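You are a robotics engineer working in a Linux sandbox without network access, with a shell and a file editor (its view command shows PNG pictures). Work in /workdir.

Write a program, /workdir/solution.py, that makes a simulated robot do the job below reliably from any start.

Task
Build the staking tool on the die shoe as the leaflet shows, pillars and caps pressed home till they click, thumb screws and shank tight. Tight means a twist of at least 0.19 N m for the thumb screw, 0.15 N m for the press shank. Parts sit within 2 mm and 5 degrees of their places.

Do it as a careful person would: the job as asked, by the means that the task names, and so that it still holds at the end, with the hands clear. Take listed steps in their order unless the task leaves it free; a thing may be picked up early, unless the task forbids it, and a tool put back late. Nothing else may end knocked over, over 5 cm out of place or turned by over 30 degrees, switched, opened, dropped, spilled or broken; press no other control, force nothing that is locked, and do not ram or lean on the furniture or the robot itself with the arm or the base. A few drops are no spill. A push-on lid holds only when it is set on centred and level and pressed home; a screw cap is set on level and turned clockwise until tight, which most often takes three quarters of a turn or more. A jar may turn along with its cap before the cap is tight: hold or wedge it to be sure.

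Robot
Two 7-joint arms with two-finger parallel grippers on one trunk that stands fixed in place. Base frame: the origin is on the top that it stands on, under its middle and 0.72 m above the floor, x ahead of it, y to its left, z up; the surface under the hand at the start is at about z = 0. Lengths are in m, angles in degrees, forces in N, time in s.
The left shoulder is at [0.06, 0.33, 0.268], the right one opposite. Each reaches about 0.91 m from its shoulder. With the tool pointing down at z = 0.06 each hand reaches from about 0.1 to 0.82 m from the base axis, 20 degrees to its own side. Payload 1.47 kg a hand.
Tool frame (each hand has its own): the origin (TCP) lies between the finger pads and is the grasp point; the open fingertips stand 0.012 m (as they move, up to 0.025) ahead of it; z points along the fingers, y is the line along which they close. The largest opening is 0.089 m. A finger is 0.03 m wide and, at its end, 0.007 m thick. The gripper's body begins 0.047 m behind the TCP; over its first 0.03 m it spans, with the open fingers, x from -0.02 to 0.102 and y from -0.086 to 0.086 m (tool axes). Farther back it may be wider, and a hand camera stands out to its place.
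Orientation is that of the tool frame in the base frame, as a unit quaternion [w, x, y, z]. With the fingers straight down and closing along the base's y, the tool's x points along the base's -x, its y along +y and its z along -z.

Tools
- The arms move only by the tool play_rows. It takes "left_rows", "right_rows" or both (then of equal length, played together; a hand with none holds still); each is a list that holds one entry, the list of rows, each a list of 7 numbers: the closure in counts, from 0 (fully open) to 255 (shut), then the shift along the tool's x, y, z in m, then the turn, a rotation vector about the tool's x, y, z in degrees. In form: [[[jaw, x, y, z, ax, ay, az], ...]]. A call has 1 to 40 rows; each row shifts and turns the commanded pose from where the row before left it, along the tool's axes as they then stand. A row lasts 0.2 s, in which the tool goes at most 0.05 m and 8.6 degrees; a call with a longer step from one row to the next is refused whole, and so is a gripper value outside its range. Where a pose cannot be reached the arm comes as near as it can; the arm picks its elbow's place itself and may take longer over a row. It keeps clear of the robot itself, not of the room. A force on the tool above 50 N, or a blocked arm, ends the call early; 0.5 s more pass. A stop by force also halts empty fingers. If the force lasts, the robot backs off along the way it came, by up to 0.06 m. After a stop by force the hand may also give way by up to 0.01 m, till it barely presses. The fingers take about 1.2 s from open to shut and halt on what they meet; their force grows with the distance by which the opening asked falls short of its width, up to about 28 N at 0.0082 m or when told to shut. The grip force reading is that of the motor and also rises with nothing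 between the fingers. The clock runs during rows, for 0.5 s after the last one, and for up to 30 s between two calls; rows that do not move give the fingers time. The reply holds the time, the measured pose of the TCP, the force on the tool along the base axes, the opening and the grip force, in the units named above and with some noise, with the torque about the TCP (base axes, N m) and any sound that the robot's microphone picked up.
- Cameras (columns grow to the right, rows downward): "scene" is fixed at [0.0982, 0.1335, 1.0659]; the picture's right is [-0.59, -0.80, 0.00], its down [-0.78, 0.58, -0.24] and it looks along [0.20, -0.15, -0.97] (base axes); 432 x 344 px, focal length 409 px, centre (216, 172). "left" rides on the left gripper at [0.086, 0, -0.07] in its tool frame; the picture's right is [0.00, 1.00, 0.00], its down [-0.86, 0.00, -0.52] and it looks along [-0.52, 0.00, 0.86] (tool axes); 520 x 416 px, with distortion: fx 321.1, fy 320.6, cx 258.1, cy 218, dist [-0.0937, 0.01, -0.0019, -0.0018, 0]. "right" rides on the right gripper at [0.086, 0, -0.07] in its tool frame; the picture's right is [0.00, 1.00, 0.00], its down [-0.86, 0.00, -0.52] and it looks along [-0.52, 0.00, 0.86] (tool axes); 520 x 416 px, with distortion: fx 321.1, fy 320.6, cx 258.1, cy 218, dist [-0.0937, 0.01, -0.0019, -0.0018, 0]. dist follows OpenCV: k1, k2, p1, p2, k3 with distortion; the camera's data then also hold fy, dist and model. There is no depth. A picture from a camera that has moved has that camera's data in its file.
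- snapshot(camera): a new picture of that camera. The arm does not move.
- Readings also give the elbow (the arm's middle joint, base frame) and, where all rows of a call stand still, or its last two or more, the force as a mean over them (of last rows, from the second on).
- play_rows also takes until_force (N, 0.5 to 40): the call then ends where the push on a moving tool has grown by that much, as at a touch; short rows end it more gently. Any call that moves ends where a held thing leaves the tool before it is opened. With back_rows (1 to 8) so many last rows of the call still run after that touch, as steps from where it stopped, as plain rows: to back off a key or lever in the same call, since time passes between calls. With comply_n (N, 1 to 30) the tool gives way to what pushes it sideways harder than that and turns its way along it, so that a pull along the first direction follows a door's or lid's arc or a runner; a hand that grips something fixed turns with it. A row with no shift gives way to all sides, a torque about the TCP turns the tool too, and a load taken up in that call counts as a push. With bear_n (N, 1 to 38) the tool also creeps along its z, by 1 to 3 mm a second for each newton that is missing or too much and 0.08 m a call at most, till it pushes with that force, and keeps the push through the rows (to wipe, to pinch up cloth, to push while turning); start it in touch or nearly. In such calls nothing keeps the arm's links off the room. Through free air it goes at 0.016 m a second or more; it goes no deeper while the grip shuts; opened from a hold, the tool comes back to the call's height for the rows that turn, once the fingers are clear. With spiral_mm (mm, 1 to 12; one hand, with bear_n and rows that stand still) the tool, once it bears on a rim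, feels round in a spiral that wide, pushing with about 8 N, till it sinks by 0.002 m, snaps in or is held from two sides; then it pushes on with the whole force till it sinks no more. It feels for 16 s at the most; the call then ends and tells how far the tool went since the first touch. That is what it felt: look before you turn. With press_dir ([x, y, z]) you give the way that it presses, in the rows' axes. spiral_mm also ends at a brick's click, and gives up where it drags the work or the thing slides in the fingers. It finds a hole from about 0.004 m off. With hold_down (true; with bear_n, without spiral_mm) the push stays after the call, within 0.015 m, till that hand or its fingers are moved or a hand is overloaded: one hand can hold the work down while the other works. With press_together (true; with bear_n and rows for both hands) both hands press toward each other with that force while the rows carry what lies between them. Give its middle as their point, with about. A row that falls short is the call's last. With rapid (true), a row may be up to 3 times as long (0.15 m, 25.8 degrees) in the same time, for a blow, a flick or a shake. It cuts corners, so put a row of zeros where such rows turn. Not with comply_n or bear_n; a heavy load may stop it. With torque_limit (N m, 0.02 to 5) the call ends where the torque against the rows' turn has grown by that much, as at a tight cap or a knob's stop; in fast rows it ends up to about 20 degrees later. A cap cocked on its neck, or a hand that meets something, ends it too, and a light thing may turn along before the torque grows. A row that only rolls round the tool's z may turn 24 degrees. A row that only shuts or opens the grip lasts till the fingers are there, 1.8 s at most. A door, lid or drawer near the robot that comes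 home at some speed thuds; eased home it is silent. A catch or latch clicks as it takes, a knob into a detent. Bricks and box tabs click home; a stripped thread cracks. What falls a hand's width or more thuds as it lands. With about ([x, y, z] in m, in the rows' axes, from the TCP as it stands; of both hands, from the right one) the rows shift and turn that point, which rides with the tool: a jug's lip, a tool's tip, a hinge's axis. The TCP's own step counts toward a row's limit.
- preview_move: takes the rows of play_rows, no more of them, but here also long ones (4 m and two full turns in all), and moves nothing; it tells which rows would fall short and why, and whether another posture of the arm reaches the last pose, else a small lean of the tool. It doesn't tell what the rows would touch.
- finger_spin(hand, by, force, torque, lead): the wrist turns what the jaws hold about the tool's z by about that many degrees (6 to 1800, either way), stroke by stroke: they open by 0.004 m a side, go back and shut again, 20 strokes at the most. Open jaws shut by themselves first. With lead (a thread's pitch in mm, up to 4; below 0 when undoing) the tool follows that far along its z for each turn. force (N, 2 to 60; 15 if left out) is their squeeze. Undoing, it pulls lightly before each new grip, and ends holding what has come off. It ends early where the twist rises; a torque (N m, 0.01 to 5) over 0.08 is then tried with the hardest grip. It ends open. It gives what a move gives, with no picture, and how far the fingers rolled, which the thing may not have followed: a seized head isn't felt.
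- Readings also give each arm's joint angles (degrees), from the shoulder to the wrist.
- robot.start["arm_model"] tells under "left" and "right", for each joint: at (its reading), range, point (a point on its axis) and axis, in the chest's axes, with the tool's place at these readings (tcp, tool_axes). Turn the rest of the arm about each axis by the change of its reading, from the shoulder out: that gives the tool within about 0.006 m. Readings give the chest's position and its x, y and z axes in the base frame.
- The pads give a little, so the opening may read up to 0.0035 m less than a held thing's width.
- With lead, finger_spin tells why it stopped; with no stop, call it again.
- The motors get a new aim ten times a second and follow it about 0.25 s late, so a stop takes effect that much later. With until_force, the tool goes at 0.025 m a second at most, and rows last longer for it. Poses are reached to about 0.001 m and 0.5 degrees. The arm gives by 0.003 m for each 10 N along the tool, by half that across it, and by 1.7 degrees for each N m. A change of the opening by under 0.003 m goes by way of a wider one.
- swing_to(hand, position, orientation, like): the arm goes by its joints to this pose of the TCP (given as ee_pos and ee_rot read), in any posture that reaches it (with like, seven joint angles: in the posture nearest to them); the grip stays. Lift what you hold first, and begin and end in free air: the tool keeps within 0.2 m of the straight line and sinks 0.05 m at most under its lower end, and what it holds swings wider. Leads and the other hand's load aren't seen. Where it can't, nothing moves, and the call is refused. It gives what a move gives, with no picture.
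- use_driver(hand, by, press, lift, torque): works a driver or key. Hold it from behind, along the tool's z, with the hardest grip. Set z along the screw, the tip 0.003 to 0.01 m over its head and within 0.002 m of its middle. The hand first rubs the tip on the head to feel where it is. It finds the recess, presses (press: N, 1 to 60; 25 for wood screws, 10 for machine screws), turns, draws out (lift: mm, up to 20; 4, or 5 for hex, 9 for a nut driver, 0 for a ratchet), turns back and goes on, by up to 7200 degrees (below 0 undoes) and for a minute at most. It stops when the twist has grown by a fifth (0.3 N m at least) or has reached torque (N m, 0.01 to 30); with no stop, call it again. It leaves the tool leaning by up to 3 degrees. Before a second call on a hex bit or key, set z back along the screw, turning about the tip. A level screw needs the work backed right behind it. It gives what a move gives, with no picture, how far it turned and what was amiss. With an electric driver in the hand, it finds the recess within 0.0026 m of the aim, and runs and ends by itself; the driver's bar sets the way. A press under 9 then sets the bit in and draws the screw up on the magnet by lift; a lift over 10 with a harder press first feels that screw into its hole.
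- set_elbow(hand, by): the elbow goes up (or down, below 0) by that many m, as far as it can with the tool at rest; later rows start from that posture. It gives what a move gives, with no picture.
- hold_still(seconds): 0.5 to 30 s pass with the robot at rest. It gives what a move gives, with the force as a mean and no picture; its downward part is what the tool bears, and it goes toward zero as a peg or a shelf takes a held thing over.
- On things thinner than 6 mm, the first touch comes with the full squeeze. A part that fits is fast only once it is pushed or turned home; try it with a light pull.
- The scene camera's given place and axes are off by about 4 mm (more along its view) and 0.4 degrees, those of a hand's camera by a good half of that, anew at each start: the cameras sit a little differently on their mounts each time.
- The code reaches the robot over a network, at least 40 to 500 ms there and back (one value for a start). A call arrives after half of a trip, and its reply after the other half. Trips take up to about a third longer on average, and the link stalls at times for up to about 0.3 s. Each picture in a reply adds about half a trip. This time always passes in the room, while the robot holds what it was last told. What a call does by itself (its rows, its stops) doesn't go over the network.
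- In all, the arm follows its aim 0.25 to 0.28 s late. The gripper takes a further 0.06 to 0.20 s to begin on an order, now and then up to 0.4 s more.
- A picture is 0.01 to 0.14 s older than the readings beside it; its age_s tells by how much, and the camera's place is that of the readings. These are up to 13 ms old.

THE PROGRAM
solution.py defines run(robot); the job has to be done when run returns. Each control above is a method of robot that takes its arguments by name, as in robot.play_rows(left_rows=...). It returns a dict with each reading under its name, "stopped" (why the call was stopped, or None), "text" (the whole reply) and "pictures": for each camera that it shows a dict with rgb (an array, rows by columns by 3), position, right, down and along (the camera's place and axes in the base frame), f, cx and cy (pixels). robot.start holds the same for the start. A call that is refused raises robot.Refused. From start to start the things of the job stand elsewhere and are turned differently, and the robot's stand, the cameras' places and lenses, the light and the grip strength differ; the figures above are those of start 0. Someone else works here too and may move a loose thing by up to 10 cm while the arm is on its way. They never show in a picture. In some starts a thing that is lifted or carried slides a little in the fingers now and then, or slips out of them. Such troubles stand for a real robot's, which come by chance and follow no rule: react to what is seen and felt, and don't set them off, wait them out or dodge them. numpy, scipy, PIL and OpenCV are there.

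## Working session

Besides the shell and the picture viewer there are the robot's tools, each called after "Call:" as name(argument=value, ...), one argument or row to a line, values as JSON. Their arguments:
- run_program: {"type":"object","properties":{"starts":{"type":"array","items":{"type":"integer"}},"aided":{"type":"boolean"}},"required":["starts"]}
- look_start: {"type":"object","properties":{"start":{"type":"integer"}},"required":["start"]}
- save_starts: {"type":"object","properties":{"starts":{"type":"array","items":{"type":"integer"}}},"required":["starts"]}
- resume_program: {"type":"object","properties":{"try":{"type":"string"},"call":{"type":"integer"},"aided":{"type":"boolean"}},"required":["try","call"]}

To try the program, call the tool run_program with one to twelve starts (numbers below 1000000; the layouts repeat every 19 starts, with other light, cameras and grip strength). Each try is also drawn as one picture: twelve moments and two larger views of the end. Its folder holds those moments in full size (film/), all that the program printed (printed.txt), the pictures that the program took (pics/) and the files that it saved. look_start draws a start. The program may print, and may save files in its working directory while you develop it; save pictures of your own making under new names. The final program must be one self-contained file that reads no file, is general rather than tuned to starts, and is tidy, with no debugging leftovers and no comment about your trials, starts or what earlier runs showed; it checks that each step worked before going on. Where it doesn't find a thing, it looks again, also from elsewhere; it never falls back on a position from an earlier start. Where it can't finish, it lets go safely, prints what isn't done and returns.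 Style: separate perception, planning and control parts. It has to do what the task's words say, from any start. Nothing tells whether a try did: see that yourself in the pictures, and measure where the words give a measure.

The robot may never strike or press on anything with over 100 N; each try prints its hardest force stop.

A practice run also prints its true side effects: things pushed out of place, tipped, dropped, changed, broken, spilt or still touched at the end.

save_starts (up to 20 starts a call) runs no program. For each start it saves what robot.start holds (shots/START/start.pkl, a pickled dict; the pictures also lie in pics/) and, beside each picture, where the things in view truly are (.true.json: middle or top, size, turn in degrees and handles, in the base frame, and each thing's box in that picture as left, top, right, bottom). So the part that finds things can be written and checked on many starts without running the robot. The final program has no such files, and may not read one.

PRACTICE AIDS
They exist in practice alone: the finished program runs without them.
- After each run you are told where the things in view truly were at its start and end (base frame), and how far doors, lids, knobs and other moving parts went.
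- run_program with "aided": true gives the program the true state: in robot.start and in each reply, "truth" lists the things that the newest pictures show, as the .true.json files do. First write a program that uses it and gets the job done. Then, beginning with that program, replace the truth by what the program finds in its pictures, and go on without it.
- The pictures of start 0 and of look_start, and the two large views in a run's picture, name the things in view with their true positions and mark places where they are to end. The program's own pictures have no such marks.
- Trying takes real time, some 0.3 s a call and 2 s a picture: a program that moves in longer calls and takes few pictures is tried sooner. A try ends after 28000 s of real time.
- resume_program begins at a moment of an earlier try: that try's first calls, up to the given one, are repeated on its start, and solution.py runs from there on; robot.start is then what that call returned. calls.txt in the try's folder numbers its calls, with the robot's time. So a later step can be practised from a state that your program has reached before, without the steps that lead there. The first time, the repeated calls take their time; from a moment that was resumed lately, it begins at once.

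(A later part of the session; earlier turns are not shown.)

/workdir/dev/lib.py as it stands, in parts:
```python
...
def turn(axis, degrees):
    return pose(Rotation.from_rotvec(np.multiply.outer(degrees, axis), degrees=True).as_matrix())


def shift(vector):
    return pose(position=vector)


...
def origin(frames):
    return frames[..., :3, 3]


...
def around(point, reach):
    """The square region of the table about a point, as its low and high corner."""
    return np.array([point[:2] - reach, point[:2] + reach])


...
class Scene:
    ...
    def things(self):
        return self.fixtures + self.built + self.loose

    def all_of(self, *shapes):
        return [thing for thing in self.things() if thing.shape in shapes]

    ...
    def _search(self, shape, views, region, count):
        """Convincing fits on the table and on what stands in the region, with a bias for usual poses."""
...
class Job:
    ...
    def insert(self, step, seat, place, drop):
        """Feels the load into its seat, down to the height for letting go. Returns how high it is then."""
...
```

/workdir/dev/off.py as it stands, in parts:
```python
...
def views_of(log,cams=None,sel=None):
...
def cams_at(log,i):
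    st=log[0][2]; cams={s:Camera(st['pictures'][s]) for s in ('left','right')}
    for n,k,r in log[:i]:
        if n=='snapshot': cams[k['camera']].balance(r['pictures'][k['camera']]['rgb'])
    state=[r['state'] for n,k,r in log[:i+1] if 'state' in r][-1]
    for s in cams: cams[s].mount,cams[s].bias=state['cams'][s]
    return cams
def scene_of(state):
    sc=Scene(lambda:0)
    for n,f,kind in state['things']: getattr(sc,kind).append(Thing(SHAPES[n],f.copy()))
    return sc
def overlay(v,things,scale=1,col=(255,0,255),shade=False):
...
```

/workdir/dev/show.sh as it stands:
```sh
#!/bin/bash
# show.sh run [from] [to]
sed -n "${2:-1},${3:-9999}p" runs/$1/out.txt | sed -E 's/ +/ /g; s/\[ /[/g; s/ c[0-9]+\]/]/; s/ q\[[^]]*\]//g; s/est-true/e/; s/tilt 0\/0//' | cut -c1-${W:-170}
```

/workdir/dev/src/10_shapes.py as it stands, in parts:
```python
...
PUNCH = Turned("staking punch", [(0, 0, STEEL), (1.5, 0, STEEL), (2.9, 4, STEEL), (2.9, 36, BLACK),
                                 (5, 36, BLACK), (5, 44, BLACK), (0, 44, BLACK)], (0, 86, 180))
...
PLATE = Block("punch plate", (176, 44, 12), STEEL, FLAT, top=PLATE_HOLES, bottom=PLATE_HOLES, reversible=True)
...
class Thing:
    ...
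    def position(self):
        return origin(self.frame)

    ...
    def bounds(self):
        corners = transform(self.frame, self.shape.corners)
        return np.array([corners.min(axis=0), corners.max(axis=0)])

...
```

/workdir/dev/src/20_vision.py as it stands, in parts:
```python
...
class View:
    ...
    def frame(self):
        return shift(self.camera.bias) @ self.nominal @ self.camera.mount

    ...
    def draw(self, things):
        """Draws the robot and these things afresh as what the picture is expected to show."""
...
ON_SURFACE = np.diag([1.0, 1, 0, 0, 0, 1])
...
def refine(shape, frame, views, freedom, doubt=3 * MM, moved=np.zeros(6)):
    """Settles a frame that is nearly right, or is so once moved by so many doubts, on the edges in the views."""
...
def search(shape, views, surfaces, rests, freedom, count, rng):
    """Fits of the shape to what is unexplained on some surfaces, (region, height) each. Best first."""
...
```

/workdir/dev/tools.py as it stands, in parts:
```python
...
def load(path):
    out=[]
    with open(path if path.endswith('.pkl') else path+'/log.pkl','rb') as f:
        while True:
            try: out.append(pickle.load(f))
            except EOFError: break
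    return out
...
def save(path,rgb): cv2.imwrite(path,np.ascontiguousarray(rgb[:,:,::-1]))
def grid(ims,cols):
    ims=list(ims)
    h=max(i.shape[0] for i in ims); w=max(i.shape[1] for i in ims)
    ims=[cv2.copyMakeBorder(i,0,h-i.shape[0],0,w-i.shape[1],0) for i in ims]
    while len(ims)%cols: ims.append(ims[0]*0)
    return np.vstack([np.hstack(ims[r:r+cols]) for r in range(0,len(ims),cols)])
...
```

View /workdir/tmp/b1.png

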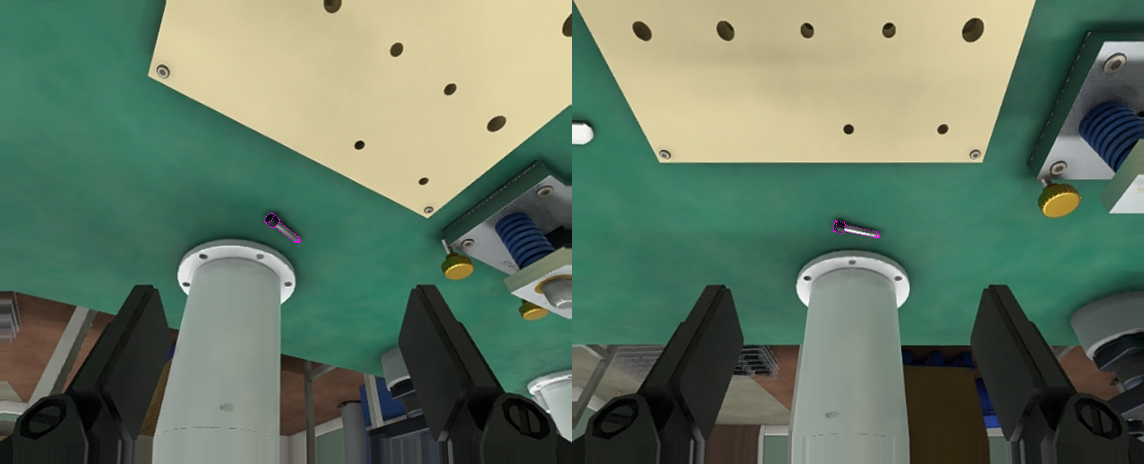

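```bash
cd /workdir; sed -n 1,222p dev/src/10_shapes.py
```

```text
# ==================================================================================================
# Perception: the shapes of the things
# ==================================================================================================

MAT, BLACK, STEEL, GOLD, YELLOW, RED, BLUE, WOOD, PAPER, MOTLEY = range(10)

STEEL_WEIGHT = 77000

Skin = namedtuple("Skin", "points normals areas colours")
Edges = namedtuple("Edges", "points spans")


class Solid:
    """A convex body of one colour."""

    def __init__(self, corners, colour=MOTLEY):
        self.corners, self.colour = corners, colour
        self.planes = np.unique(ConvexHull(corners).equations.round(6), axis=0)

    def depth_of(self, points):
        """How far inside it each point lies."""
        return -(points @ self.planes[:, :3].T + self.planes[:, 3]).max(axis=1)

    def cloud(self, spacing):
        """Points on its surface, about this far apart."""
        low, high = self.corners.min(axis=0), self.corners.max(axis=0)
        steps = [np.linspace(a, b, 2 + int((b - a) / spacing)) for a, b in zip(low, high)]
        points = np.stack(np.meshgrid(*steps), axis=-1).reshape(-1, 3)
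        heights = points @ self.planes[:, :3].T + self.planes[:, 3]
        points = points - heights.max(axis=1)[:, None] * self.planes[heights.argmax(axis=1), :3]
        return points[(np.abs(heights.max(axis=1)) < 0.6 * spacing) & (self.depth_of(points) > -MM)]


class Shape:
    """A rigid shape about its middle, with z up as it stands in the finished tool.

    skin and edges are the samples by which pictures are judged, solids serve to draw it, and cloud to
    keep clear of it. flank is what a finger can press on along y, as rows of (x, z, half width).
    rests are the ways in which it can lie on a flat surface, and twins the turns that leave it alike.
    """

    outlined = True

    def __init__(self, name, solids, skin, edges, cloud, flank, volumes, rests, reversible):
        self.name, self.solids, self.cloud, self.flank, self.rests = name, solids, cloud, flank, rests
        self.twins = np.array([np.eye(4), turn(Z, 180)] + [turn(X, 180), turn(Y, 180)] * reversible)
        self.weight = STEEL_WEIGHT * volumes.sum()
        self.balance = np.average(flank[:, :2], axis=0, weights=volumes)
        self.skin = Skin(*(np.array(column) for column in zip(*skin)))
        self.edges = Edges(*(np.array(column) for column in zip(*edges)))
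        self.colours = np.unique(self.skin.colours)
        hull = ConvexHull(np.vstack([solid.corners for solid in solids]).round(4))
        self.corners, self.mean_area = hull.points[hull.vertices], hull.area / 4
        self.size = np.ptp(self.corners, axis=0)
        self.radius = np.linalg.norm(self.corners, axis=1).max()

    def staging_rests(self):
        """How to set it down: upright if its foot is broad enough, or tipped onto its side about its y axis."""
        foot = self.corners[self.corners[:, 2] < self.corners[:, 2].min() + 0.1 * MM]
        return [np.eye(4)] * bool(np.ptp(foot[:, 0]) > 4 * MM) + [rest for rest in self.rests if abs(rest[2, 0]) > 0.9][:1]

    def depth_below(self, frames):
        """How far the shape's lowest point lies under its middle."""
        return -(frames[..., 2, :3] @ self.corners.T).min(axis=-1)


class Turned(Shape):
    """A body of revolution, from its profile: (radius, height, colour of the next stretch).

    Its samples are laid out for an eye on the +x side; it is spun so as to face each camera.
    """

    SIGHT_STEP = 5

    def __init__(self, name, profile, rests, reversible=False):
        outline = np.array([corner[:2] for corner in profile], float) * MM
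        outline[:, 1] -= outline[:, 1].max() / 2
        spacing = np.sqrt(outline[:, 0].max() * np.ptp(outline[:, 1])) / 4.5
        solids, skin, edges, cloud, flank = [], [], [], [], []
        for (r0, z0), (r1, z1), (_, _, tint) in zip(outline, outline[1:], profile):
            length = np.hypot(r1 - r0, z1 - z0)
            outward, upward = (z1 - z0) / length, (r0 - r1) / length
            step = spacing if abs(outward) > 0.5 else min(spacing, max(r0, r1) / 2.5)
            for part in midpoints(length, step):
                r, z = r0 + part * (r1 - r0), z0 + part * (z1 - z0)
                spokes = ring(1, 0, max(8, round(2 * np.pi * r / step)))
                area = 2 * np.pi * r * length / len(midpoints(length, step)) / len(spokes)
                skin += [(r * spoke + z * Z, outward * spoke + upward * Z, area, tint)
                         for spoke in spokes if outward * spoke[0] > -0.1 or abs(upward) > 0.3]
            for part in np.linspace(0, 1, 2 + int(length / (4 * MM))):
                r = r0 + part * (r1 - r0)
                cloud.append(ring(r, z0 + part * (z1 - z0), 4 + int(r / MM)))
            if z1 > z0:
                solids.append(Solid(np.vstack([ring(r0, z0), ring(r1, z1)]), tint))
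                flank += [(0, z0 + part * (z1 - z0), r0 + part * (r1 - r0)) for part in midpoints(z1 - z0, MM)]
            if z1 - z0 > 3 * MM:
                parts = midpoints(length, spacing * 0.8)
                edges += [((0, side * (r0 + part * (r1 - r0)), z0 + part * (z1 - z0)),
                           np.array([0, side * (r1 - r0), z1 - z0]) / len(parts))
                          for part in parts for side in (-1, 1)]
        for r, z in np.unique(outline[outline[:, 0] > 0], axis=0):
            spokes = ring(1, 0, 16)
            edges += [(r * spoke + z * Z, np.cross(Z, spoke) * r * np.pi / 8) for spoke in spokes]
        flank = np.array(flank)
        super().__init__(name, solids, skin, edges, np.vstack(cloud), flank, np.pi * flank[:, 2] ** 2 * MM,
                         [turn(Y, tilt) for tilt in rests], reversible)
        self.skin_sights = self._sights(outline, self.skin.points)
        self.edge_sights = self._sights(outline, self.edges.points)

    def _sights(self, outline, points):
        """For each point and each bearing in the xz plane: does the body leave the view free?"""
        cell, middle = 0.1 * MM, 1000
        body = np.zeros((2 * middle, middle), np.uint8)
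        cv2.fillPoly(body, [np.round(outline / cell + [0, middle]).astype(np.int32)], 1)
        body = cv2.erode(body, np.ones((7, 7), np.uint8))
        bearings = np.radians(np.arange(-180, 181, self.SIGHT_STEP))
        ways = np.c_[np.cos(bearings), 0 * bearings, np.sin(bearings)]
        free = np.ones((len(points), len(ways)), bool)
        for distance in np.geomspace(1 * MM, 50 * MM, 24):
            probes = (points[:, None] + distance * ways) / cell
            free &= body[(probes[..., 2] + middle).astype(int),
                         np.hypot(probes[..., 0], probes[..., 1]).astype(int)] == 0
        return free

    def yaws(self, rest):
        """The turns about the vertical in which to look for it."""
        return np.arange(0, 360, 360 if abs(rest[2, 2]) > 0.99 else 18)

    def face(self, frames, eye):
        """The frames to use for this eye, and which skin and edge samples it can see in them."""
        local = np.einsum("nji,nj->ni", frames[:, :3, :3], eye - origin(frames))
        aside = np.hypot(local[:, 0], local[:, 1])

        def seen(points, sights):
            bearing = np.degrees(np.arctan2(local[:, 2:] - points[:, 2], aside[:, None] - points[:, 0]))
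            return sights[np.arange(len(points)), ((bearing + 180) / self.SIGHT_STEP + 0.5).astype(int)]

        spun = frames @ turn(Z, np.degrees(np.arctan2(local[:, 1], local[:, 0])))
        return spun, seen(self.skin.points, self.skin_sights), seen(self.edges.points, self.edge_sights)


class Block(Shape):
    """A cuboid with round marks, (x, y, diameter, colour), on its top and bottom faces."""

    fineness = 4

    def __init__(self, name, size, colour, rests, top=(), bottom=(), prop=(), reversible=False):
        half = np.array(size) * MM / 2
        spacing = np.sqrt(half[0] * half[1]) / self.fineness
        solids = [Solid(np.vstack([box_corners(*np.outer(half, [-1, 1])), *np.multiply(prop, MM)]), colour)]
        skin, edges, borders = [], [], []
        for a, side in itertools.product(range(3), (-1, 1)):
            b, c = (a + 1) % 3, (a + 2) % 3
            normal, across, along = side * np.eye(3)[a], np.eye(3)[b], np.eye(3)[c]
            marks = {1: top, -1: bottom}[side] if a == 2 else ()
            points = self._grid(half, normal, b, c, spacing)
            skin += [(point, normal, 4 * half[b] * half[c] / len(points), colour) for point in points
                     if all(np.hypot(*(point[:2] / MM - mark[:2])) > mark[2] / 2 + 1 for mark in marks)]
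            parts = midpoints(2 * half[c], spacing * 0.7)
            for brink, part in itertools.product((-across, across), parts):
                edges.append(((normal + brink + (2 * part - 1) * along) * half, 2 * half * along / len(parts)))
                borders.append((normal, brink))
            for number, (x, y, diameter, tint) in enumerate(marks):
                centre, r = np.array([x * MM, y * MM, side * half[2]]), diameter * MM / 2
                proud = side * (number + 1) * 0.02 * MM
                solids.append(Solid(centre + np.vstack([ring(r, 0), ring(r, proud)]), tint))
                if tint not in (colour, MOTLEY):
                    skin += [(centre + spot, normal, np.pi * r * r / 2, tint) for spot in ring(r * 0.83 if r > 5 * MM else r / 3, 0, 6)]
                for spoke in ring(1, 0, 12):
                    edges.append((centre + r * spoke, np.cross(Z, spoke) * r * np.pi / 6))
                    borders.append((normal, normal))
        flank = self._grid(half, Y, 0, 2, 2 * MM)[:, [0, 2, 1]]
        super().__init__(name, solids, skin, edges, solids[0].cloud(max(4 * MM, spacing / 5)), flank,
                         np.full(len(flank), 8 * half.prod() / len(flank)), rests, reversible)
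        self.borders = np.array(borders)

    @staticmethod
    def _grid(half, normal, b, c, spacing):
        steps = [midpoints(2 * half[k], spacing) for k in (b, c)]
        points = np.tile(normal, (len(steps[0]) * len(steps[1]), 1))
        points[:, [b, c]] = 2 * np.array(list(itertools.product(*steps))) - 1
        return points * half

    def yaws(self, rest):
        return np.arange(0, 180, 7.5)

    def face(self, frames, eye):
        local = np.einsum("nji,nj->ni", frames[:, :3, :3], eye - origin(frames))
        rays = local[:, None] - self.edges.points
        facing = np.einsum("nek,ejk->nej", rays, self.borders).max(axis=2) > 0
        return frames, np.ones((len(frames), len(self.skin.points)), bool), facing


class Easel(Block):
    """A board that leans back on a prop and faces the robot. It is told by its colour and the mat at its foot."""

    outlined, fineness = False, 12

    def __init__(self, name, width, length, lean, footprint):
        rest = turn(X, lean)
        foot, back, up = -length / 2 * Y, rest[1, :3], rest[2, :3]
        super().__init__(name, (width, length, 2), PAPER, [rest],
                         prop=[foot + footprint * back + side * width / 2 * X for side in (-1, 1)])
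        apron = [((foot - ahead * back + along * width * X) * MM, up, self.mean_area / 240, MAT)
                 for ahead in (3, 7, 12, 18) for along in midpoints(16, 1) - 0.5]
        self.skin = Skin(*(np.concatenate([own, extra]) for own, extra in zip(self.skin, zip(*apron))))

    def yaws(self, rest):
        return np.arange(-110, -69, 10)


def holes(diameter, colour, *spots):
    return [(x, y, diameter, colour) for x, y in spots]


def pair(offset):
    return (-offset, 0), (offset, 0)


FLAT = [np.eye(4)]
ANY_FACE = [np.eye(4), turn(X, 180), turn(X, 90), turn(Y, 90)]
```

```bash
cd /workdir; sed -n 222,290p dev/src/10_shapes.py; cat dev/src/00_head.py
```

```text
ANY_FACE = [np.eye(4), turn(X, 180), turn(X, 90), turn(Y, 90)]

DOWEL = Turned("dowel pin", [(0, 0, STEEL), (3, 0, STEEL), (4, 1.5, STEEL), (4, 28.5, STEEL),
                             (3, 30, STEEL), (0, 30, STEEL)], (0, 90), reversible=True)
POST = Turned("stop post", [(0, 0, STEEL), (5.9, 0, STEEL), (5.9, 43.5, YELLOW), (6.9, 43.5, YELLOW),
                            (6.9, 57.4, YELLOW), (6.3, 58, YELLOW), (0, 58, YELLOW)], (0, 88, 180))
PILLAR = Turned("guide pillar", [(0, 0, STEEL), (6, 0, STEEL), (7.8, 4, STEEL), (7.8, 88, STEEL),
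                                 (6, 92, STEEL), (0, 92, STEEL)], (0, 90), reversible=True)
SPRING = Turned("die spring", [(8.5, 0, BLUE), (12.7, 0, BLUE), (12.7, 48, BLUE), (8.5, 48, BLUE),
                               (8.5, 0, BLUE)], (0, 90), reversible=True)
PUNCH = Turned("staking punch", [(0, 0, STEEL), (1.5, 0, STEEL), (2.9, 4, STEEL), (2.9, 36, BLACK),
                                 (5, 36, BLACK), (5, 44, BLACK), (0, 44, BLACK)], (0, 86, 180))
SCREW = Turned("thumb screw", [(0, 0, STEEL), (2.8, 0, STEEL), (2.8, 21, GOLD), (6, 21, GOLD), (6, 29.5, GOLD),
                               (11.6, 29.5, GOLD), (11.6, 39, GOLD), (0, 39, GOLD)], (0, 72, 90, 180))
SHANK = Turned("press shank", [(0, 0, STEEL), (5, 0, STEEL), (5, 7, STEEL), (12.5, 7, STEEL),
                               (12.5, 11, STEEL), (10, 11, STEEL), (10, 37, STEEL), (11.6, 37, STEEL),
                               (11.6, 55, STEEL), (0, 55, STEEL)], (0, 90, 180))
CAP = Turned("pillar cap", [(0, 11, BLACK), (8, 11, BLACK), (8, 0, BLACK), (12, 0, BLACK),
                            (12, 13, BLACK), (10, 15, BLACK), (0, 15, BLACK)], (0, 90, 180))

ANVIL_HOLES = holes(8.4, BLACK, *pair(23))
ANVIL = Block("anvil block", (68, 40, 16), BLACK, ANY_FACE,
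              top=ANVIL_HOLES + holes(7.6, STEEL, *pair(7)), bottom=ANVIL_HOLES)
PLATE_HOLES = holes(24, GOLD, *pair(72)) + holes(16.6, MOTLEY, *pair(72)) + holes(6.4, MOTLEY, *pair(33), *pair(7))
PLATE = Block("punch plate", (176, 44, 12), STEEL, FLAT, top=PLATE_HOLES, bottom=PLATE_HOLES, reversible=True)
BACKING_HOLES = holes(7, MOTLEY, *pair(33))
BACKING = Block("backing plate", (96, 44, 16), RED, ANY_FACE,
                top=BACKING_HOLES + holes(10.5, MOTLEY, (0, 0)),
                bottom=BACKING_HOLES + holes(12, MOTLEY, *pair(9)))

SHOE = Block("die shoe", (190, 90, 20), STEEL, FLAT,
             top=holes(12, MOTLEY, *pair(23)) + holes(16, MOTLEY, *pair(47)) + holes(20, MOTLEY, *pair(72))
             + holes(11, MOTLEY, *itertools.product((-85, 85), (-35, 35))))
RACK = Block("rack", (225, 160, 20), WOOD, [np.eye(4), turn(Z, 180)],
             top=holes(16.6, MOTLEY, (-85, 55), (-35, 55)) + holes(12.6, MOTLEY, (20, 55), (70, 55))
             + holes(8.6, MOTLEY, (-85, 0), (-42, 0)) + holes(10.6, MOTLEY, (85, 0))
             + holes(6.6, MOTLEY, (0, 0), (42, 0), (20, -55), (80, -55))
             + holes(7, MOTLEY, *itertools.product((-105, 105), (-73, 73))))
LEAFLET = Easel("leaflet", width=420, length=303, lean=61, footprint=193)


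@dataclass(eq=False)
class Thing:
    """A shape at a pose."""
    shape: Shape
    frame: np.ndarray

    @property
    def position(self):
        return origin(self.frame)

    @property
    def axis(self):
        return self.frame[:3, 2]

    def cloud(self):
        return transform(self.frame, self.shape.cloud)

    def bounds(self):
        corners = transform(self.frame, self.shape.corners)
        return np.array([corners.min(axis=0), corners.max(axis=0)])

    def overlaps(self, other):
        """Whether a good share of it lies inside the other thing."""
        points = transform(inverse(other.frame) @ self.frame, 0.8 * self.shape.cloud)
        return np.mean(np.max([solid.depth_of(points) for solid in other.shape.solids], axis=0) > 0) > 0.2

"""Builds the staking tool on the die shoe.

Perception fits models of the parts to the pictures of the two hand cameras. Planning picks
grasps, views and paths that keep the arms clear. Control carries them out under force guards.
The job runs through the leaflet's steps and checks each before the next.

Poses are 4x4 matrices in the base frame. Lengths are in metres and angles in degrees, but the
catalogue of shapes is written in millimetres.
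"""
import contextlib
import functools
import itertools
import time
from collections import namedtuple
from dataclasses import dataclass

import cv2
import numpy as np
from scipy.spatial import ConvexHull, cKDTree
from scipy.spatial.transform import Rotation

cv2.setNumThreads(1)

# ==================================================================================================
# Geometry
# ==================================================================================================

MM = 0.001
X, Y, Z = np.eye(3)


def unit(vectors):
    return vectors / np.maximum(np.linalg.norm(vectors, axis=-1, keepdims=True), 1e-12)


def pose(rotation=np.eye(3), position=np.zeros(3)):
    """The pose, or stack of poses, with this rotation and position."""
    rotation, position = np.asarray(rotation), np.asarray(position)
    result = np.zeros(np.broadcast_shapes(rotation.shape[:-2], position.shape[:-1]) + (4, 4))
    result[..., :3, :3], result[..., :3, 3], result[..., 3, 3] = rotation, position, 1
    return result


def turn(axis, degrees):
    return pose(Rotation.from_rotvec(np.multiply.outer(degrees, axis), degrees=True).as_matrix())


def shift(vector):
    return pose(position=vector)


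def inverse(frame):
    return pose(frame[:3, :3].T, -frame[:3, :3].T @ frame[:3, 3])


def transform(frames, points):
    return points @ np.swapaxes(frames[..., :3, :3], -1, -2) + frames[..., None, :3, 3]


def origin(frames):
    return frames[..., :3, 3]


def nudge(frames, twists):
    """Shifts frames by twists[:3] and turns them about their origins by twists[3:] (radians)."""
    turns = Rotation.from_rotvec(twists[..., 3:].reshape(-1, 3)).as_matrix()
    turns = turns.reshape(twists.shape[:-1] + (3, 3))
    return pose(turns @ frames[..., :3, :3], origin(frames) + twists[..., :3])


def twist_between(start, end):
    """The twist that nudges one frame onto another."""
    rotation = Rotation.from_matrix(end[:3, :3] @ start[:3, :3].T)
    return np.r_[origin(end) - origin(start), rotation.as_rotvec()]


def angle_between(a, b):
    return np.degrees(np.arccos(np.clip(unit(a) @ unit(b), -1, 1)))


def around(point, reach):
    """The square region of the table about a point, as its low and high corner."""
    return np.array([point[:2] - reach, point[:2] + reach])


def midpoints(length, spacing):
    """Evenly spread fractions of a length, about this far apart."""
    count = max(1, round(length / spacing))
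    return (np.arange(count) + 0.5) / count


def box_corners(xs, ys, zs):
    return np.array(list(itertools.product(xs, ys, zs)), float)


def ring(radius, height, count=14):
    angles = np.linspace(0, 2 * np.pi, count, endpoint=False)
    return np.c_[radius * np.cos(angles), radius * np.sin(angles), np.full(count, height)]
```

```bash
cd /workdir; W=150 dev/show.sh 014_start4 | grep -n "Done: fit the punch plate" ; W=140 dev/show.sh 014_start4 | sed -n '/Done: fit the punch plate/,$p' | grep -v "push touched\|settle" | awk 'NR<8 || !/track/' | head -60; sed -n '/^def search/,/^def calibrate/p' dev/src/20_vision.py
```

```text
125:Done: fit the punch plate
Done: fit the punch plate
[449 867s] relocate punch[358 190 4] t86 moved 0.5 e [0.2 -1. -0.9] tilt 86/86
[449 867s] transfer cost 10.4 grip c6.6 tip[2.3 10.6] drop20.0 | r c2.4 lean26 op14 | r c1.2 lean60 op24
[460 898s] pick opening 10.9 of 10.0
[467 909s] track punch q0.61 d[-0.2 -0. -0.4] r0.1 e [-0.9 0.7 0.8] 
[472 915s] track punch q0.47 d[-0.2 -0. 0. ] r0.3 e [-1.2 1.8 0.9] tilt 0/3
[477 920s] track punch q0.33 d[-0.3 -0.1 0.1] r0.7 e [-0.9 2.4 0.3] tilt 1/4
[521 977s] insert height 20.0
[537 1003s] press force 10 ok False height 1.7
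[547 1021s] relocate punch[268 92 66] t0 moved None e [-0.8 7.3 -18. ] tilt 0/85
[558 1043s] take_stock 3 views: punch[442 294 4] t86
[565 1057s] relocate punch[442 294 4] t86 moved 0.2 e [-0. -1.3 -0.9] tilt 86/86
[565 1057s] transfer NONE
[565 1057s] transfer NONE
[565 1057s] transfer NONE
[566 1068s] transfer cost 5.2 grip c3.4 tip[-2.1 20. ] drop0.0 | l c1.4 lean6 op24 | l c0.3 lean4 op24
[575 1087s] pick opening 10.8 of 10.0
[592 1114s] relocate punch[482 418 4] t86 moved 2.3 e [0.7 -1.6 0.1] tilt 86/86
[592 1114s] transfer cost 7.9 grip c6.6 tip[2.3 10.6] drop20.0 | l c0.3 lean26 op24 | l c0.9 lean60 op24
[600 1135s] pick opening 10.6 of 10.0
[625 1165s] insert height 24.6
[636 1179s] press force 10 ok True height -0.3
Done: fit the staking punch
[686 1262s] take_stock 18 views: punch[507 19 22] t0
[701 1294s] relocate punch[506 18 28] t4 moved 6.0 e [220.5 -66. -57.3] tilt 4/86
[703 1325s] transfer cost 11.7 grip c7.1 tip[-7.1 28.2] drop11.3 | r c3.1 lean62 op18 | r c1.5 lean60 op24
Trouble with the staking punch: the hand met something on its way down
[726 1375s] relocate punch[511 -67 25] t15 moved 85.3 e [225.9 -151.1 -60.3] tilt 15/86
[736 1394s] relocate punch[508 20 22] t0 moved 87.1 e [223.4 -64. -63. ] tilt 0/86
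[747 1414s] relocate punch[509 20 27] t9 moved 5.2 e [223.5 -63.8 -57.8] tilt 9/86
[748 1434s] transfer NONE
[750 1472s] transfer NONE
[752 1512s] transfer NONE
[752 1512s] transfer NONE
[753 1530s] transfer NONE
Trouble with the staking punch: there is no way to grip it
[763 1549s] relocate punch[509 -66 22] t0 moved 86.3 e [224. -149.9 -63. ] tilt 0/86
[773 1569s] relocate punch[510 -65 28] t16 moved 6.4 e [224.9 -149.4 -56.6] tilt 16/86
[774 1590s] transfer NONE
[775 1608s] transfer NONE
[777 1650s] transfer NONE
[777 1650s] transfer cost 8.7 grip c6.2 tip[9.3 12.1] drop-0.0 | r c1.5 lean44 op24 | r c1.0 lean56 op24
Trouble with the staking punch: the fingers didn't close on it as expected
[800 1695s] relocate punch[508 21 22] t0 moved 86.8 e [223.2 -62.9 -63. ] tilt 0/86
[811 1714s] relocate punch[509 -63 25] t7 moved 83.9 e [223.5 -146.7 -60.4] tilt 7/86
[821 1733s] relocate punch[510 19 25] t12 moved 81.3 e [225.5 -65.4 -59.5] tilt 12/86
[832 1754s] relocate punch[509 -72 30] t33 moved 91.0 e [224. -156.3 -54.9] tilt 33/86
[842 1772s] relocate punch[509 -72 30] t33 moved 0.3 e [224.1 -156.3 -55.1] tilt 33/86
[843 1792s] transfer NONE
[844 1810s] transfer NONE
[845 1831s] transfer NONE
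[845 1831s] transfer NONE
[845 1831s] transfer NONE
Trouble with the staking punch: there is no way to grip it
[855 1858s] relocate punch[509 -73 30] t32 moved 0.6 e [224.5 -156.7 -55. ] tilt 32/86
[856 1879s] transfer NONE
[857 1900s] transfer NONE
[857 1900s] transfer NONE
[858 1920s] transfer NONE
[858 1920s] transfer NONE
def search(shape, views, surfaces, rests, freedom, count, rng):
    """Fits of the shape to what is unexplained on some surfaces, (region, height) each. Best first."""
    cell = np.clip(shape.radius / 14, 2 * MM, 8 * MM)
    maps = {colour: [view.unexplained(colour) for view in views] for colour in shape.colours}
    found = []
    for region, lift in surfaces:
        grid = Grid(region, cell)

        @functools.cache
        def plan(colour, layer):
            total, number = grid.gather(views, maps[colour], layer * cell)
            return np.maximum(total / (number + 0.3), 0)

        found += [sweep(shape, rest, lift, grid, plan) for rest in rests]
    frames = distinct(shape, *map(np.concatenate, zip(*found)), 20 + 10 * count)
    for keep, reach in ((4 + 3 * count, 2 * cell), (2 + 2 * count, cell)):
        if len(frames):
            frames = distinct(shape, frames, 9 + evidence(shape, frames, views)[0], keep)
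            frames = climb(shape, frames, views, freedom, reach, rng)
    return sorted((refine(shape, frame, views, freedom) for frame in frames), key=lambda fit: -fit.merit)


def calibrate(things, views, rng):
```

```bash
cd /workdir; export OMP_NUM_THREADS=1 OPENBLAS_NUM_THREADS=1; cat > tmp/b1.py <<'E'
import sys; sys.path.insert(0,'/workdir/dev')
from off import *
log=load('runs/014_start4')
snaps=[i for i,(n,k,r) in enumerate(log) if n=='snapshot']
print([i for i in snaps if 515<i<560],[i for i in snaps if 686<i<705])
ims=[]
sel=[i for i in snaps if 537<i<=558][:4]+[i for i in snaps if 686<i<=701][-2:]
vs,_=views_of(log,cams_at(log,701),sel)
for v in vs:
    print(v.i,[(t['centre'],t['tilt'],t['yaw']) for t in v.truth if t['name']=='staking punch'])
    sc=scene_of(v.state); ims.append(cv2.resize(overlay(v,[t for t in sc.things() if t.shape in(PUNCH,)]),None,fx=.8,fy=.8,interpolation=cv2.INTER_AREA))
save('tmp/b1.png',grid(ims,3))
E
python tmp/b1.py;  W=140 dev/show.sh 014_start4 | grep -v "push touched\|settle\|NONE" | tail -22
```

```text
[517, 524, 540, 547, 549, 556, 558] [693, 701]
540 [([0.442, 0.295, 0.005], 86, 83.0), ([0.269, 0.085, 0.084], 85, 179.0)]
547 [([0.442, 0.295, 0.005], 86, 83.0), ([0.269, 0.085, 0.084], 85, 179.0)]
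549 [([0.442, 0.295, 0.005], 86, 83.0), ([0.269, 0.085, 0.084], 85, 179.0)]
556 [([0.442, 0.295, 0.005], 86, 83.0), ([0.269, 0.085, 0.084], 85, 179.0)]
693 [([0.268, 0.093, 0.066], 0, 166.0), ([0.285, 0.084, 0.085], 86, -14.0)]
701 [([0.268, 0.093, 0.066], 0, 166.0), ([0.285, 0.084, 0.085], 86, -14.0)]
Trouble with the staking punch: there is no way to grip it
[868 1946s] relocate punch[510 -72 30] t33 moved 0.3 e [224.6 -156.5 -55.1] tilt 33/86
Trouble with the staking punch: there is no way to grip it
[881 2027s] relocate punch[510 -73 30] t32 moved 0.3 e [224.8 -156.6 -55.1] tilt 32/86
Trouble with the staking punch: there is no way to grip it
[894 2110s] relocate punch[508 20 22] t0 moved 92.7 e [223.2 -64.3 -63. ] tilt 0/86
[905 2130s] relocate punch[512 21 26] t19 moved 5.7 e [227.1 -63. -59. ] tilt 19/86
Trouble with the staking punch: there is no way to grip it
[921 2256s] relocate punch[512 21 26] t20 moved 0.4 e [227.1 -62.9 -59.4] tilt 20/86
Trouble with the staking punch: there is no way to grip it
[936 2378s] relocate punch[509 -65 25] t7 moved 86.5 e [224.1 -149.3 -60.3] tilt 7/86
[946 2397s] relocate punch[509 -65 24] t8 moved 0.4 e [224.3 -149.1 -60.5] tilt 8/86
Trouble with the staking punch: there is no way to grip it
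[960 2511s] relocate punch[507 18 28] t6 moved 82.9 e [221.7 -66.3 -56.5] tilt 6/86
[970 2528s] relocate punch[507 18 28] t6 moved 1.0 e [222.3 -66.1 -57.2] tilt 6/86
[971 2550s] transfer cost 14.8 grip c7.0 tip[-7.1 28.2] drop11.3 | l c6.0 lean66 op14 | l c1.7 lean60 op24
Trouble with the staking punch: the hand met something on its way down
[995 2609s] relocate punch[508 18 27] t6 moved 0.5 e [222.6 -66.3 -57.5] tilt 6/86
[996 2630s] transfer cost 18.5 grip c7.0 tip[-7.1 28.2] drop11.3 | r c9.7 lean66 op14 | r c1.5 lean60 op24
Trouble with the staking punch: the hand met something on its way down
Stopped: the staking punch doesn't get to its place. Not done: fit the staking punch, fit the backing plate, fit the thumb screw, fit the th
[1010 2680s] end; rss MB 453
```

View /workdir/tmp/b1.png

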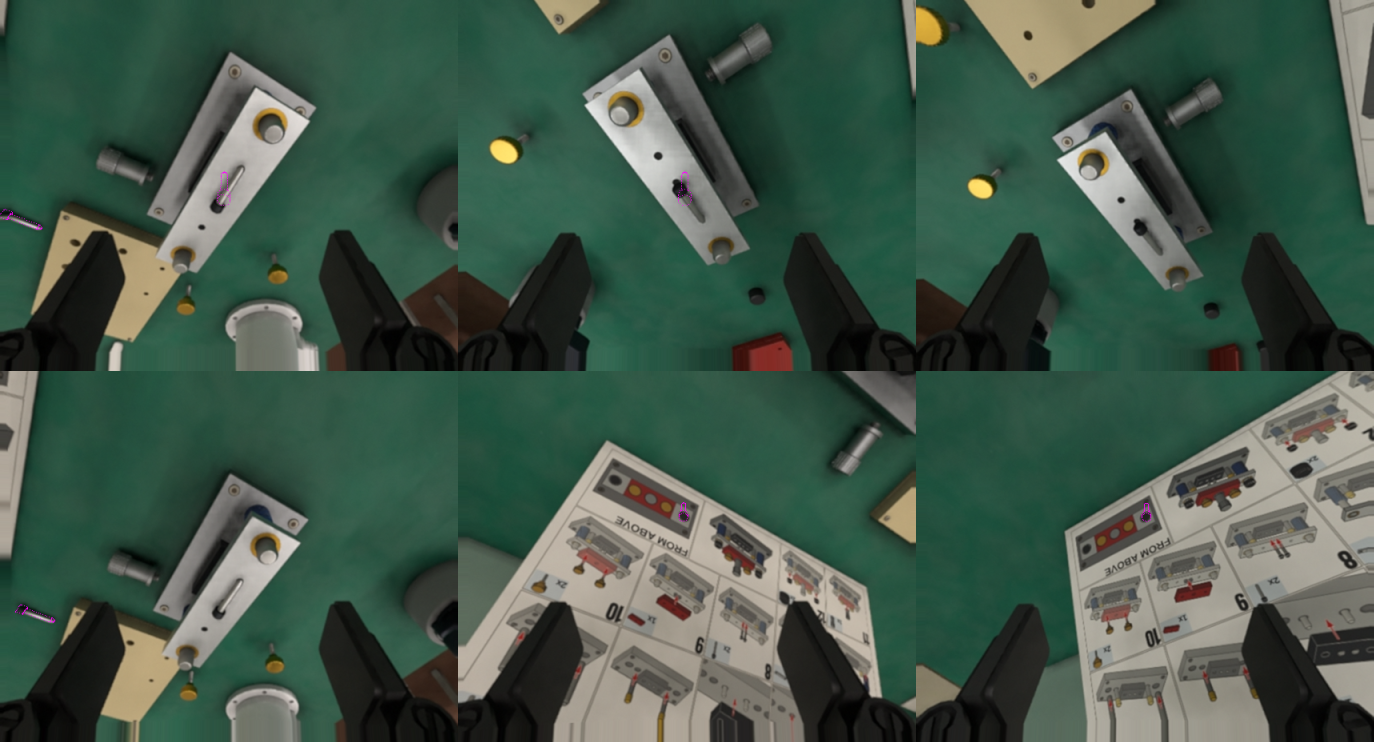

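```bash
cd /workdir; export OMP_NUM_THREADS=1 OPENBLAS_NUM_THREADS=1; sed -n '/^class Grid/,/^def search/p' dev/src/20_vision.py; sed -n '/^def climb/,/^def edge_eq/p' dev/src/20_vision.py; sed -n '/def unexplained/,/^$/p' dev/src/20_vision.py; cat > tmp/b5.py <<'E'
import sys; sys.path.insert(0,'/workdir/dev')
from off import *
log=load('runs/014_start4')
for sel in ([540,547],[549,556,558]):
    vs,_=views_of(log,cams_at(log,558),sel)
    sc=scene_of(vs[-1].state); sc.loose=[t for t in sc.loose if not(t.shape is PUNCH and t.position[2]>.03)]
    sc.draw(vs)
    best=max((refine(PUNCH,shift([.269,.085,.0836])@turn(Z,y)@turn(Y,86),vs,ON_SURFACE) for y in range(0,360,5)),key=lambda f:f.merit)
    print('true',origin(best.frame)*1000,best.frame[:3,2],best[1:])
    pl=sc.all_of(PLATE)[0]; lo,hi=pl.bounds()
    for f in search(PUNCH,vs,[(np.array([lo[:2],hi[:2]]),hi[2])],PUNCH.rests,ON_SURFACE,1,sc.rng): print(origin(f.frame)*1000,f.frame[:3,2],f[1:])
    print([ (origin(f.frame)*1000,f[1:]) for f in sc._search(PUNCH,vs,around(np.array([.268,.092]),.13),1)])
E
python tmp/b5.py
```

```text
class Grid:
    """Square cells over a region of the table, which is given by its low and high corner."""

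    def __init__(self, region, cell):
        self.low, self.cell = np.array(region[0]), cell
        self.size = tuple(int(length / cell) + 1 for length in np.subtract(region[1], region[0]))

    def points(self, cells, height):
        return np.c_[self.low + cells * self.cell, np.full(len(cells), height)]

    def gather(self, views, maps, height):
        """The sum of the views' half-size maps over each cell at a height, and how many see it."""
        total, number = np.zeros((2, *self.size), np.float32)
        rows, columns = (np.arange(count, dtype=np.float32) for count in self.size)
        lens = np.array([[FOCAL / 2, 0, PRINCIPAL[0] / 2], [0, FOCAL / 2, PRINCIPAL[1] / 2], [0, 0, 1]])
        cells = np.array([[0, self.cell, self.low[0]], [self.cell, 0, self.low[1]], [0, 0, height], [0, 0, 1]])
        for view, values in zip(views, maps):
            plane = (lens @ inverse(view.frame)[:3] @ cells).astype(np.float32)
            shown, limit = (cv2.warpPerspective(image, plane, self.size[::-1], flags=cv2.WARP_INVERSE_MAP)
                            for image in (values, view.depth))
            depth = np.add.outer(plane[2, 1] * rows + plane[2, 2], plane[2, 0] * columns)
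            seen = (depth > 0.03) & (depth < limit + 4 * MM)
            total += shown * seen
            number += seen
        return total, number


# ==================================================================================================
# Perception: fitting shapes to pictures
# ==================================================================================================

Fit = namedtuple("Fit", "frame merit quality")

ON_SURFACE = np.diag([1.0, 1, 0, 0, 0, 1])
UP_AND_DOWN = np.diag([0.2, 0.2, 1, 0, 0, 0])
ANY_WAY = np.eye(6)
UNDER_HAND = 0.18
COMPASS = ring(1, 0, 12)[:, :2].astype(np.float32)


def evidence(shape, frames, views):
    """How much the views speak for the shape at each frame, and how much of it they could see.

    Colours count where they differ from what would be seen without it, edges where they run as its
    own do. Steel that mirrors the table or the hand has no colour of its own. A full view counts about 1.
    """
    support, cover = np.zeros((2, len(frames)))
    for view in views:
        spots, depths = view.project(origin(frames))
        margin = FOCAL * shape.radius / np.maximum(depths, 0.01)
        near = (np.abs(spots - PRINCIPAL) < PRINCIPAL + margin[:, None]).all(axis=1) & (depths > 0)
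        if not near.any():
            continue
        camera = inverse(view.frame)
        spun, skin_seen, edges_seen = shape.face(frames[near], origin(view.frame))
        placed = (camera @ spun).astype(np.float32)
        rotations = np.swapaxes(placed[:, :3, :3], 1, 2)
        cues = [_skin_evidence(shape, view, placed, rotations, skin_seen, camera[:3, 2])]
        if shape.outlined:
            cues.append(_edge_evidence(shape, view, placed, rotations, edges_seen))
            support[near] -= _overflow(shape, view, placed)
        for gain, weight in cues:
            support[near] += (gain * weight).sum(axis=1) / len(cues)
            cover[near] += weight.sum(axis=1) / len(cues)
    return support, cover


def _skin_evidence(shape, view, placed, rotations, seen, up):
    skin = shape.skin
    points = transform(placed, skin.points.astype(np.float32))
    normals = skin.normals.astype(np.float32) @ rotations
    toward = -points / np.sqrt(np.einsum("nmk,nmk->nm", points, points))[..., None]
    facing = np.einsum("nmk,nmk->nm", normals, toward)
    mirroring = (skin.colours == STEEL) & ((2 * facing * (normals @ up) - toward @ up < 0.2) | (points[..., 2] < UNDER_HAND))
    fine, coarse, free = view.look_up(points, 2 * MM)
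    codes = view.codes.take(fine)
    own, other = AGREEMENT[skin.colours, codes], AGREEMENT[view.expected.take(coarse), codes]
    weight = np.maximum(facing, 0) * (seen & free & ~mirroring) * (skin.areas / shape.mean_area)
    return own * (2 - other) - 1, weight


def _overflow(shape, view, placed):
    """The share of the shape's outline beyond which one of its colours goes on unexplained."""
    corners = transform(placed, shape.corners.astype(np.float32))
    rim = np.take_along_axis(corners, (view.pixels(corners) @ COMPASS.T).argmax(axis=1)[..., None], axis=1)
    rim[..., :2] += COMPASS * (1 * MM + 3.5 * rim[..., 2:] / FOCAL)
    sides = np.roll(rim, -1, axis=1) - rim
    fine, coarse, free = view.look_up(rim + np.multiply.outer([0.125, 0.375, 0.625, 0.875], sides), 2 * MM)
    codes = view.codes.take(fine)
    own = np.max([AGREEMENT[colour].take(codes) for colour in shape.colours], axis=0)
    strange = np.maximum(own - AGREEMENT[view.expected.take(coarse), codes], 0) * free
    lengths = np.linalg.norm(sides[..., :2], axis=2)
    return (strange.mean(axis=0) * lengths).sum(axis=1) / lengths.sum(axis=1)


def _edge_samples(shape, placed, rotations):
    """The edge samples in the camera's frame, and their spans across the line of sight."""
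    points = transform(placed, shape.edges.points.astype(np.float32))
    spans = shape.edges.spans.astype(np.float32) @ rotations
    return points, spans[..., :2] - points[..., :2] * (spans[..., 2:] / np.maximum(points[..., 2:], 0.01))


def _edge_evidence(shape, view, placed, rotations, seen):
    points, spans = _edge_samples(shape, placed, rotations)
    fine, _, free = view.look_up(points, 2 * MM)
    du, dv = spans[..., 0], spans[..., 1]
    length = np.hypot(du, dv) + 1e-9
    edges = view.edges.reshape(-1, 2).take(fine, axis=0)
    match = (edges[..., 0] * (dv * dv - du * du) - edges[..., 1] * (2 * du * dv)) / (127 * length * length)
    return 2 * np.maximum(match, 0) - 0.35, length * (seen & free) / (6 * np.sqrt(shape.mean_area))


def climb(shape, frames, views, freedom, reach, rng, tries=14):
    """Improves each frame by random steps that shrink from the given reach to a millimetre."""
    lever = np.repeat([1, 1.2 / shape.radius], 3)
    support = evidence(shape, frames, views)[0]
    for size in np.geomspace(reach, 1 * MM, np.linalg.matrix_rank(freedom) + 1):
        steps = rng.normal(size=(len(frames), tries, 6)) * rng.uniform(size=(len(frames), tries, 6)) ** 1.5
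        trials = nudge(frames[:, None], (steps @ freedom.T) * lever * 1.3 * size)
        scores = evidence(shape, trials.reshape(-1, 4, 4), views)[0].reshape(len(frames), tries)
        best = np.arange(len(frames)), scores.argmax(axis=1)
        frames = np.where((scores[best] > support)[:, None, None], trials[best], frames)
        support = np.maximum(scores[best], support)
    return frames


def edge_equations(shape, frame, view, reach, tolerance=2 * MM):
    """Matches the shape's edges with the picture's, up to reach pixels off.

    Returns weighted linear equations for a nudge of the shape and for a change of the camera's mount
    and bias, and the misses in pixels that they are to make good.
    """
    camera = view.frame
    spun, _, seen = shape.face(frame[None], origin(camera))
    placed = inverse(camera) @ spun
    points, spans = (array[0] for array in _edge_samples(shape, placed, np.swapaxes(placed[:, :3, :3], 1, 2)))
    keep = seen[0] & view.look_up(points, tolerance)[2]
    points, spans = points[keep], spans[keep]
    if not len(points):
        return np.zeros((0, 6)), np.zeros((0, 9)), np.zeros(0)
    normals = unit(spans[:, ::-1] * [-1, 1])
    offsets = np.arange(-reach - 1.5, reach + 1.6, 0.5)
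    spots = (view.pixels(points)[:, None] + offsets[:, None] * normals[:, None]).astype(np.float32)
    along = (normals[:, None, ::-1] * [-1, 1]).astype(np.float32)
    lines = sum(cv2.remap(view.image, spots + step * along, None, cv2.INTER_CUBIC) * view.gains for step in (-1, 0, 1))
    slopes = np.linalg.norm(lines[:, 4:] + lines[:, 3:-1] - lines[:, 1:-3] - lines[:, :-4], axis=2) / 9
    before, middle, after = slopes[:, :-2], slopes[:, 1:-1], slopes[:, 2:]
    offsets = offsets[3:-3]
    appeal = np.sqrt(middle) * ((middle >= before) & (middle > after)) / (1 + (1.5 * offsets / reach) ** 2)
    best = np.arange(len(points)), appeal.argmax(axis=1)
    bend = np.minimum(before[best] - 2 * middle[best] + after[best], -1e-6)
    misses = offsets[best[1]] + np.clip(0.25 * (before[best] - after[best]) / bend, -0.25, 0.25)
    extent = FOCAL * np.linalg.norm(spans, axis=1) / points[:, 2]
    weights = (appeal[best] > 0) * middle[best] ** 2 / (middle[best] ** 2 + 16) * np.minimum(extent / 8, 1)
    weights = np.sqrt(weights) / (1 + (2.5 * misses / reach) ** 2)
    pulls = FOCAL * np.c_[normals, -(normals * points[:, :2]).sum(axis=1) / points[:, 2]] / points[:, 2:]
    turns = np.cross(points - origin(placed[0]), pulls)
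    for_shape = np.c_[pulls @ camera[:3, :3].T, turns @ camera[:3, :3].T]
    for_camera = -np.c_[pulls, np.cross(points, pulls), for_shape[:, :3]]
    return for_shape * weights[:, None], for_camera * weights[:, None], misses * weights


def scaled(freedom, shape, distance):
    """The twists by which a shape moves about this far in each way that it is free to."""
    return freedom * np.repeat([distance, distance / shape.radius], 3)[:, None]


def refine(shape, frame, views, freedom, doubt=3 * MM, moved=np.zeros(6)):
    """Settles a frame that is nearly right, or is so once moved by so many doubts, on the edges in the views."""
    spread = scaled(freedom, shape, doubt)
    for reach in (4, 3, 2, 2, 1.5):
        equations = [edge_equations(shape, nudge(frame, spread @ moved), view, reach) for view in views]
        slopes = np.vstack([equation[0] for equation in equations]) @ spread
        misses = np.concatenate([equation[2] for equation in equations])
        moved = moved + np.linalg.solve(slopes.T @ slopes + np.eye(6), slopes.T @ misses - moved)
    return rate(shape, nudge(frame, spread @ moved), views)


def rate(shape, frame, views):
    support, cover = (value[0] for value in evidence(shape, frame[None], views))
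    return Fit(frame, support - 0.15 * cover, support / (cover + 0.1))


def sweep(shape, rest, lift, grid, plan):
    """For each cell of the grid, the best frame of the shape resting there, and a rough score.

    The score sets what is seen of the shape from above against the margin around it.
    plan(colour, layer) gives the unexplained colour of each cell, so many cells above the table.
    """
    laid = shift(Z * (lift + shape.depth_below(rest))) @ rest
    spun, seen, _ = shape.face(laid[None], Z)
    points, upward = transform(spun[0], shape.skin.points), shape.skin.normals @ spun[0, 2, :3]
    top = seen[0] & (upward > 0.45) & (shape.skin.colours != MAT)
    points, weights = points[top], (upward * shape.skin.areas)[top]
    layers = np.c_[shape.skin.colours[top], np.round((points[:, 2].max() - points[:, 2]) / (4 * grid.cell))]
    outline = transform(laid, shape.corners)[:, :2]
    rim = outline[(outline @ COMPASS.T).argmax(axis=0)] + COMPASS * (2 * MM + grid.cell)
    sides = np.roll(rim, -1, axis=0) - rim
    margin = (rim + np.multiply.outer(midpoints(6, 1), sides)).reshape(-1, 2)
    lengths = np.tile(np.linalg.norm(sides, axis=1), 6)
    beside = layers[cKDTree(points[:, :2]).query(margin)[1]]
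    lengths *= 1.3 * shape.outlined / lengths.sum()
    terms = []
    for layer in np.unique(layers, axis=0):
        inside, outside = (layers == layer).all(axis=1), (beside == layer).all(axis=1)
        if weights[inside].sum() > 0.05 * weights.sum():
            terms.append((plan(int(layer[0]), round(points[inside, 2].mean() / grid.cell)),
                          np.vstack([points[inside, :2], margin[outside]]),
                          np.r_[weights[inside] / weights.sum(), -lengths[outside]]))
    yaws = shape.yaws(rest)
    half = int(np.linalg.norm(margin, axis=1).max() / grid.cell) + 2
    scores = np.zeros((len(yaws), *grid.size), np.float32)
    for (score, spin), (colours, spots, shares) in itertools.product(zip(scores, turn(Z, yaws)), terms):
        kernel = np.zeros((2 * half + 1, 2 * half + 1), np.float32)
        np.add.at(kernel, tuple(np.round(spots @ spin[:2, :2].T / grid.cell).astype(int).T + half), shares)
        score += cv2.filter2D(colours, -1, kernel, borderType=cv2.BORDER_CONSTANT)
    best = scores.max(axis=0)
    peaks = np.nonzero((best > 0.05) & (best == cv2.dilate(best, np.ones((5, 5), np.uint8))))
    return shift(grid.points(np.transpose(peaks), 0)) @ turn(Z, yaws[scores[:, *peaks].argmax(axis=0)]) @ laid, best[peaks]


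def distinct(shape, frames, support, count):
    """The best supported frames that are not much alike."""
    marks = transform(frames, np.array([Z if isinstance(shape, Turned) else X + Y, np.zeros(3)]) * shape.radius)
    chosen, left = [], support > 0
    while left.any() and len(chosen) < count:
        chosen.append(np.where(left, support, -np.inf).argmax())
        left &= np.linalg.norm(marks - marks[chosen[-1]], axis=2).max(axis=1) > 0.6 * shape.radius
    return frames[chosen]


def search(shape, views, surfaces, rests, freedom, count, rng):
def climb(shape, frames, views, freedom, reach, rng, tries=14):
    """Improves each frame by random steps that shrink from the given reach to a millimetre."""
    lever = np.repeat([1, 1.2 / shape.radius], 3)
    support = evidence(shape, frames, views)[0]
    for size in np.geomspace(reach, 1 * MM, np.linalg.matrix_rank(freedom) + 1):
        steps = rng.normal(size=(len(frames), tries, 6)) * rng.uniform(size=(len(frames), tries, 6)) ** 1.5
        trials = nudge(frames[:, None], (steps @ freedom.T) * lever * 1.3 * size)
        scores = evidence(shape, trials.reshape(-1, 4, 4), views)[0].reshape(len(frames), tries)
        best = np.arange(len(frames)), scores.argmax(axis=1)
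        frames = np.where((scores[best] > support)[:, None, None], trials[best], frames)
        support = np.maximum(scores[best], support)
    return frames


def edge_equations(shape, frame, view, reach, tolerance=2 * MM):
    def unexplained(self, colour):
        """Half-size map of how much better a colour suits each pixel than what is expected there."""
        codes = self.codes[::2, ::2]
        return (AGREEMENT[colour].take(codes) - AGREEMENT[self.expected, codes]) * (self.depth > 0)

true [269.1   84.43  83.6 ] [-0.03  1.    0.07] (np.float64(0.3337467736545206), np.float64(0.30614990490218014))
[264.63  83.9   84.55] [0.26 0.96 0.07] (np.float64(0.04641877540764666), np.float64(0.16597138577166526))
[273.37 118.49  84.55] [-0.23 -0.97  0.07] (np.float64(-0.06976150296019606), np.float64(0.10620220990192242))
[268.61 100.82 102.4 ] [ 0. -0. -1.] (np.float64(-0.20342611193318647), np.float64(0.009224733087930391))
[282.12 121.62 102.4 ] [0. 0. 1.] (np.float64(-0.25135486071326996), np.float64(-0.03231843780924463))
[]
true [269.05  83.74  83.6 ] [-0.02  1.    0.07] (np.float64(0.3892403966190141), np.float64(0.2732372696122964))
[271.04  83.68  84.55] [-0.11  0.99  0.07] (np.float64(0.40049884209812203), np.float64(0.2769287724460685))
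[268.93 118.84  84.55] [ 0.   -1.    0.07] (np.float64(-0.18144632538914174), np.float64(0.08355682357517706))
[287.24 104.72  84.55] [-0.98 -0.18  0.07] (np.float64(-0.4234722313294465), np.float64(0.002265420995907796))
[269.38 102.36 102.4 ] [ 0.  0. -1.] (np.float64(-0.43616164292717396), np.float64(-0.03539514818010282))
[]
```

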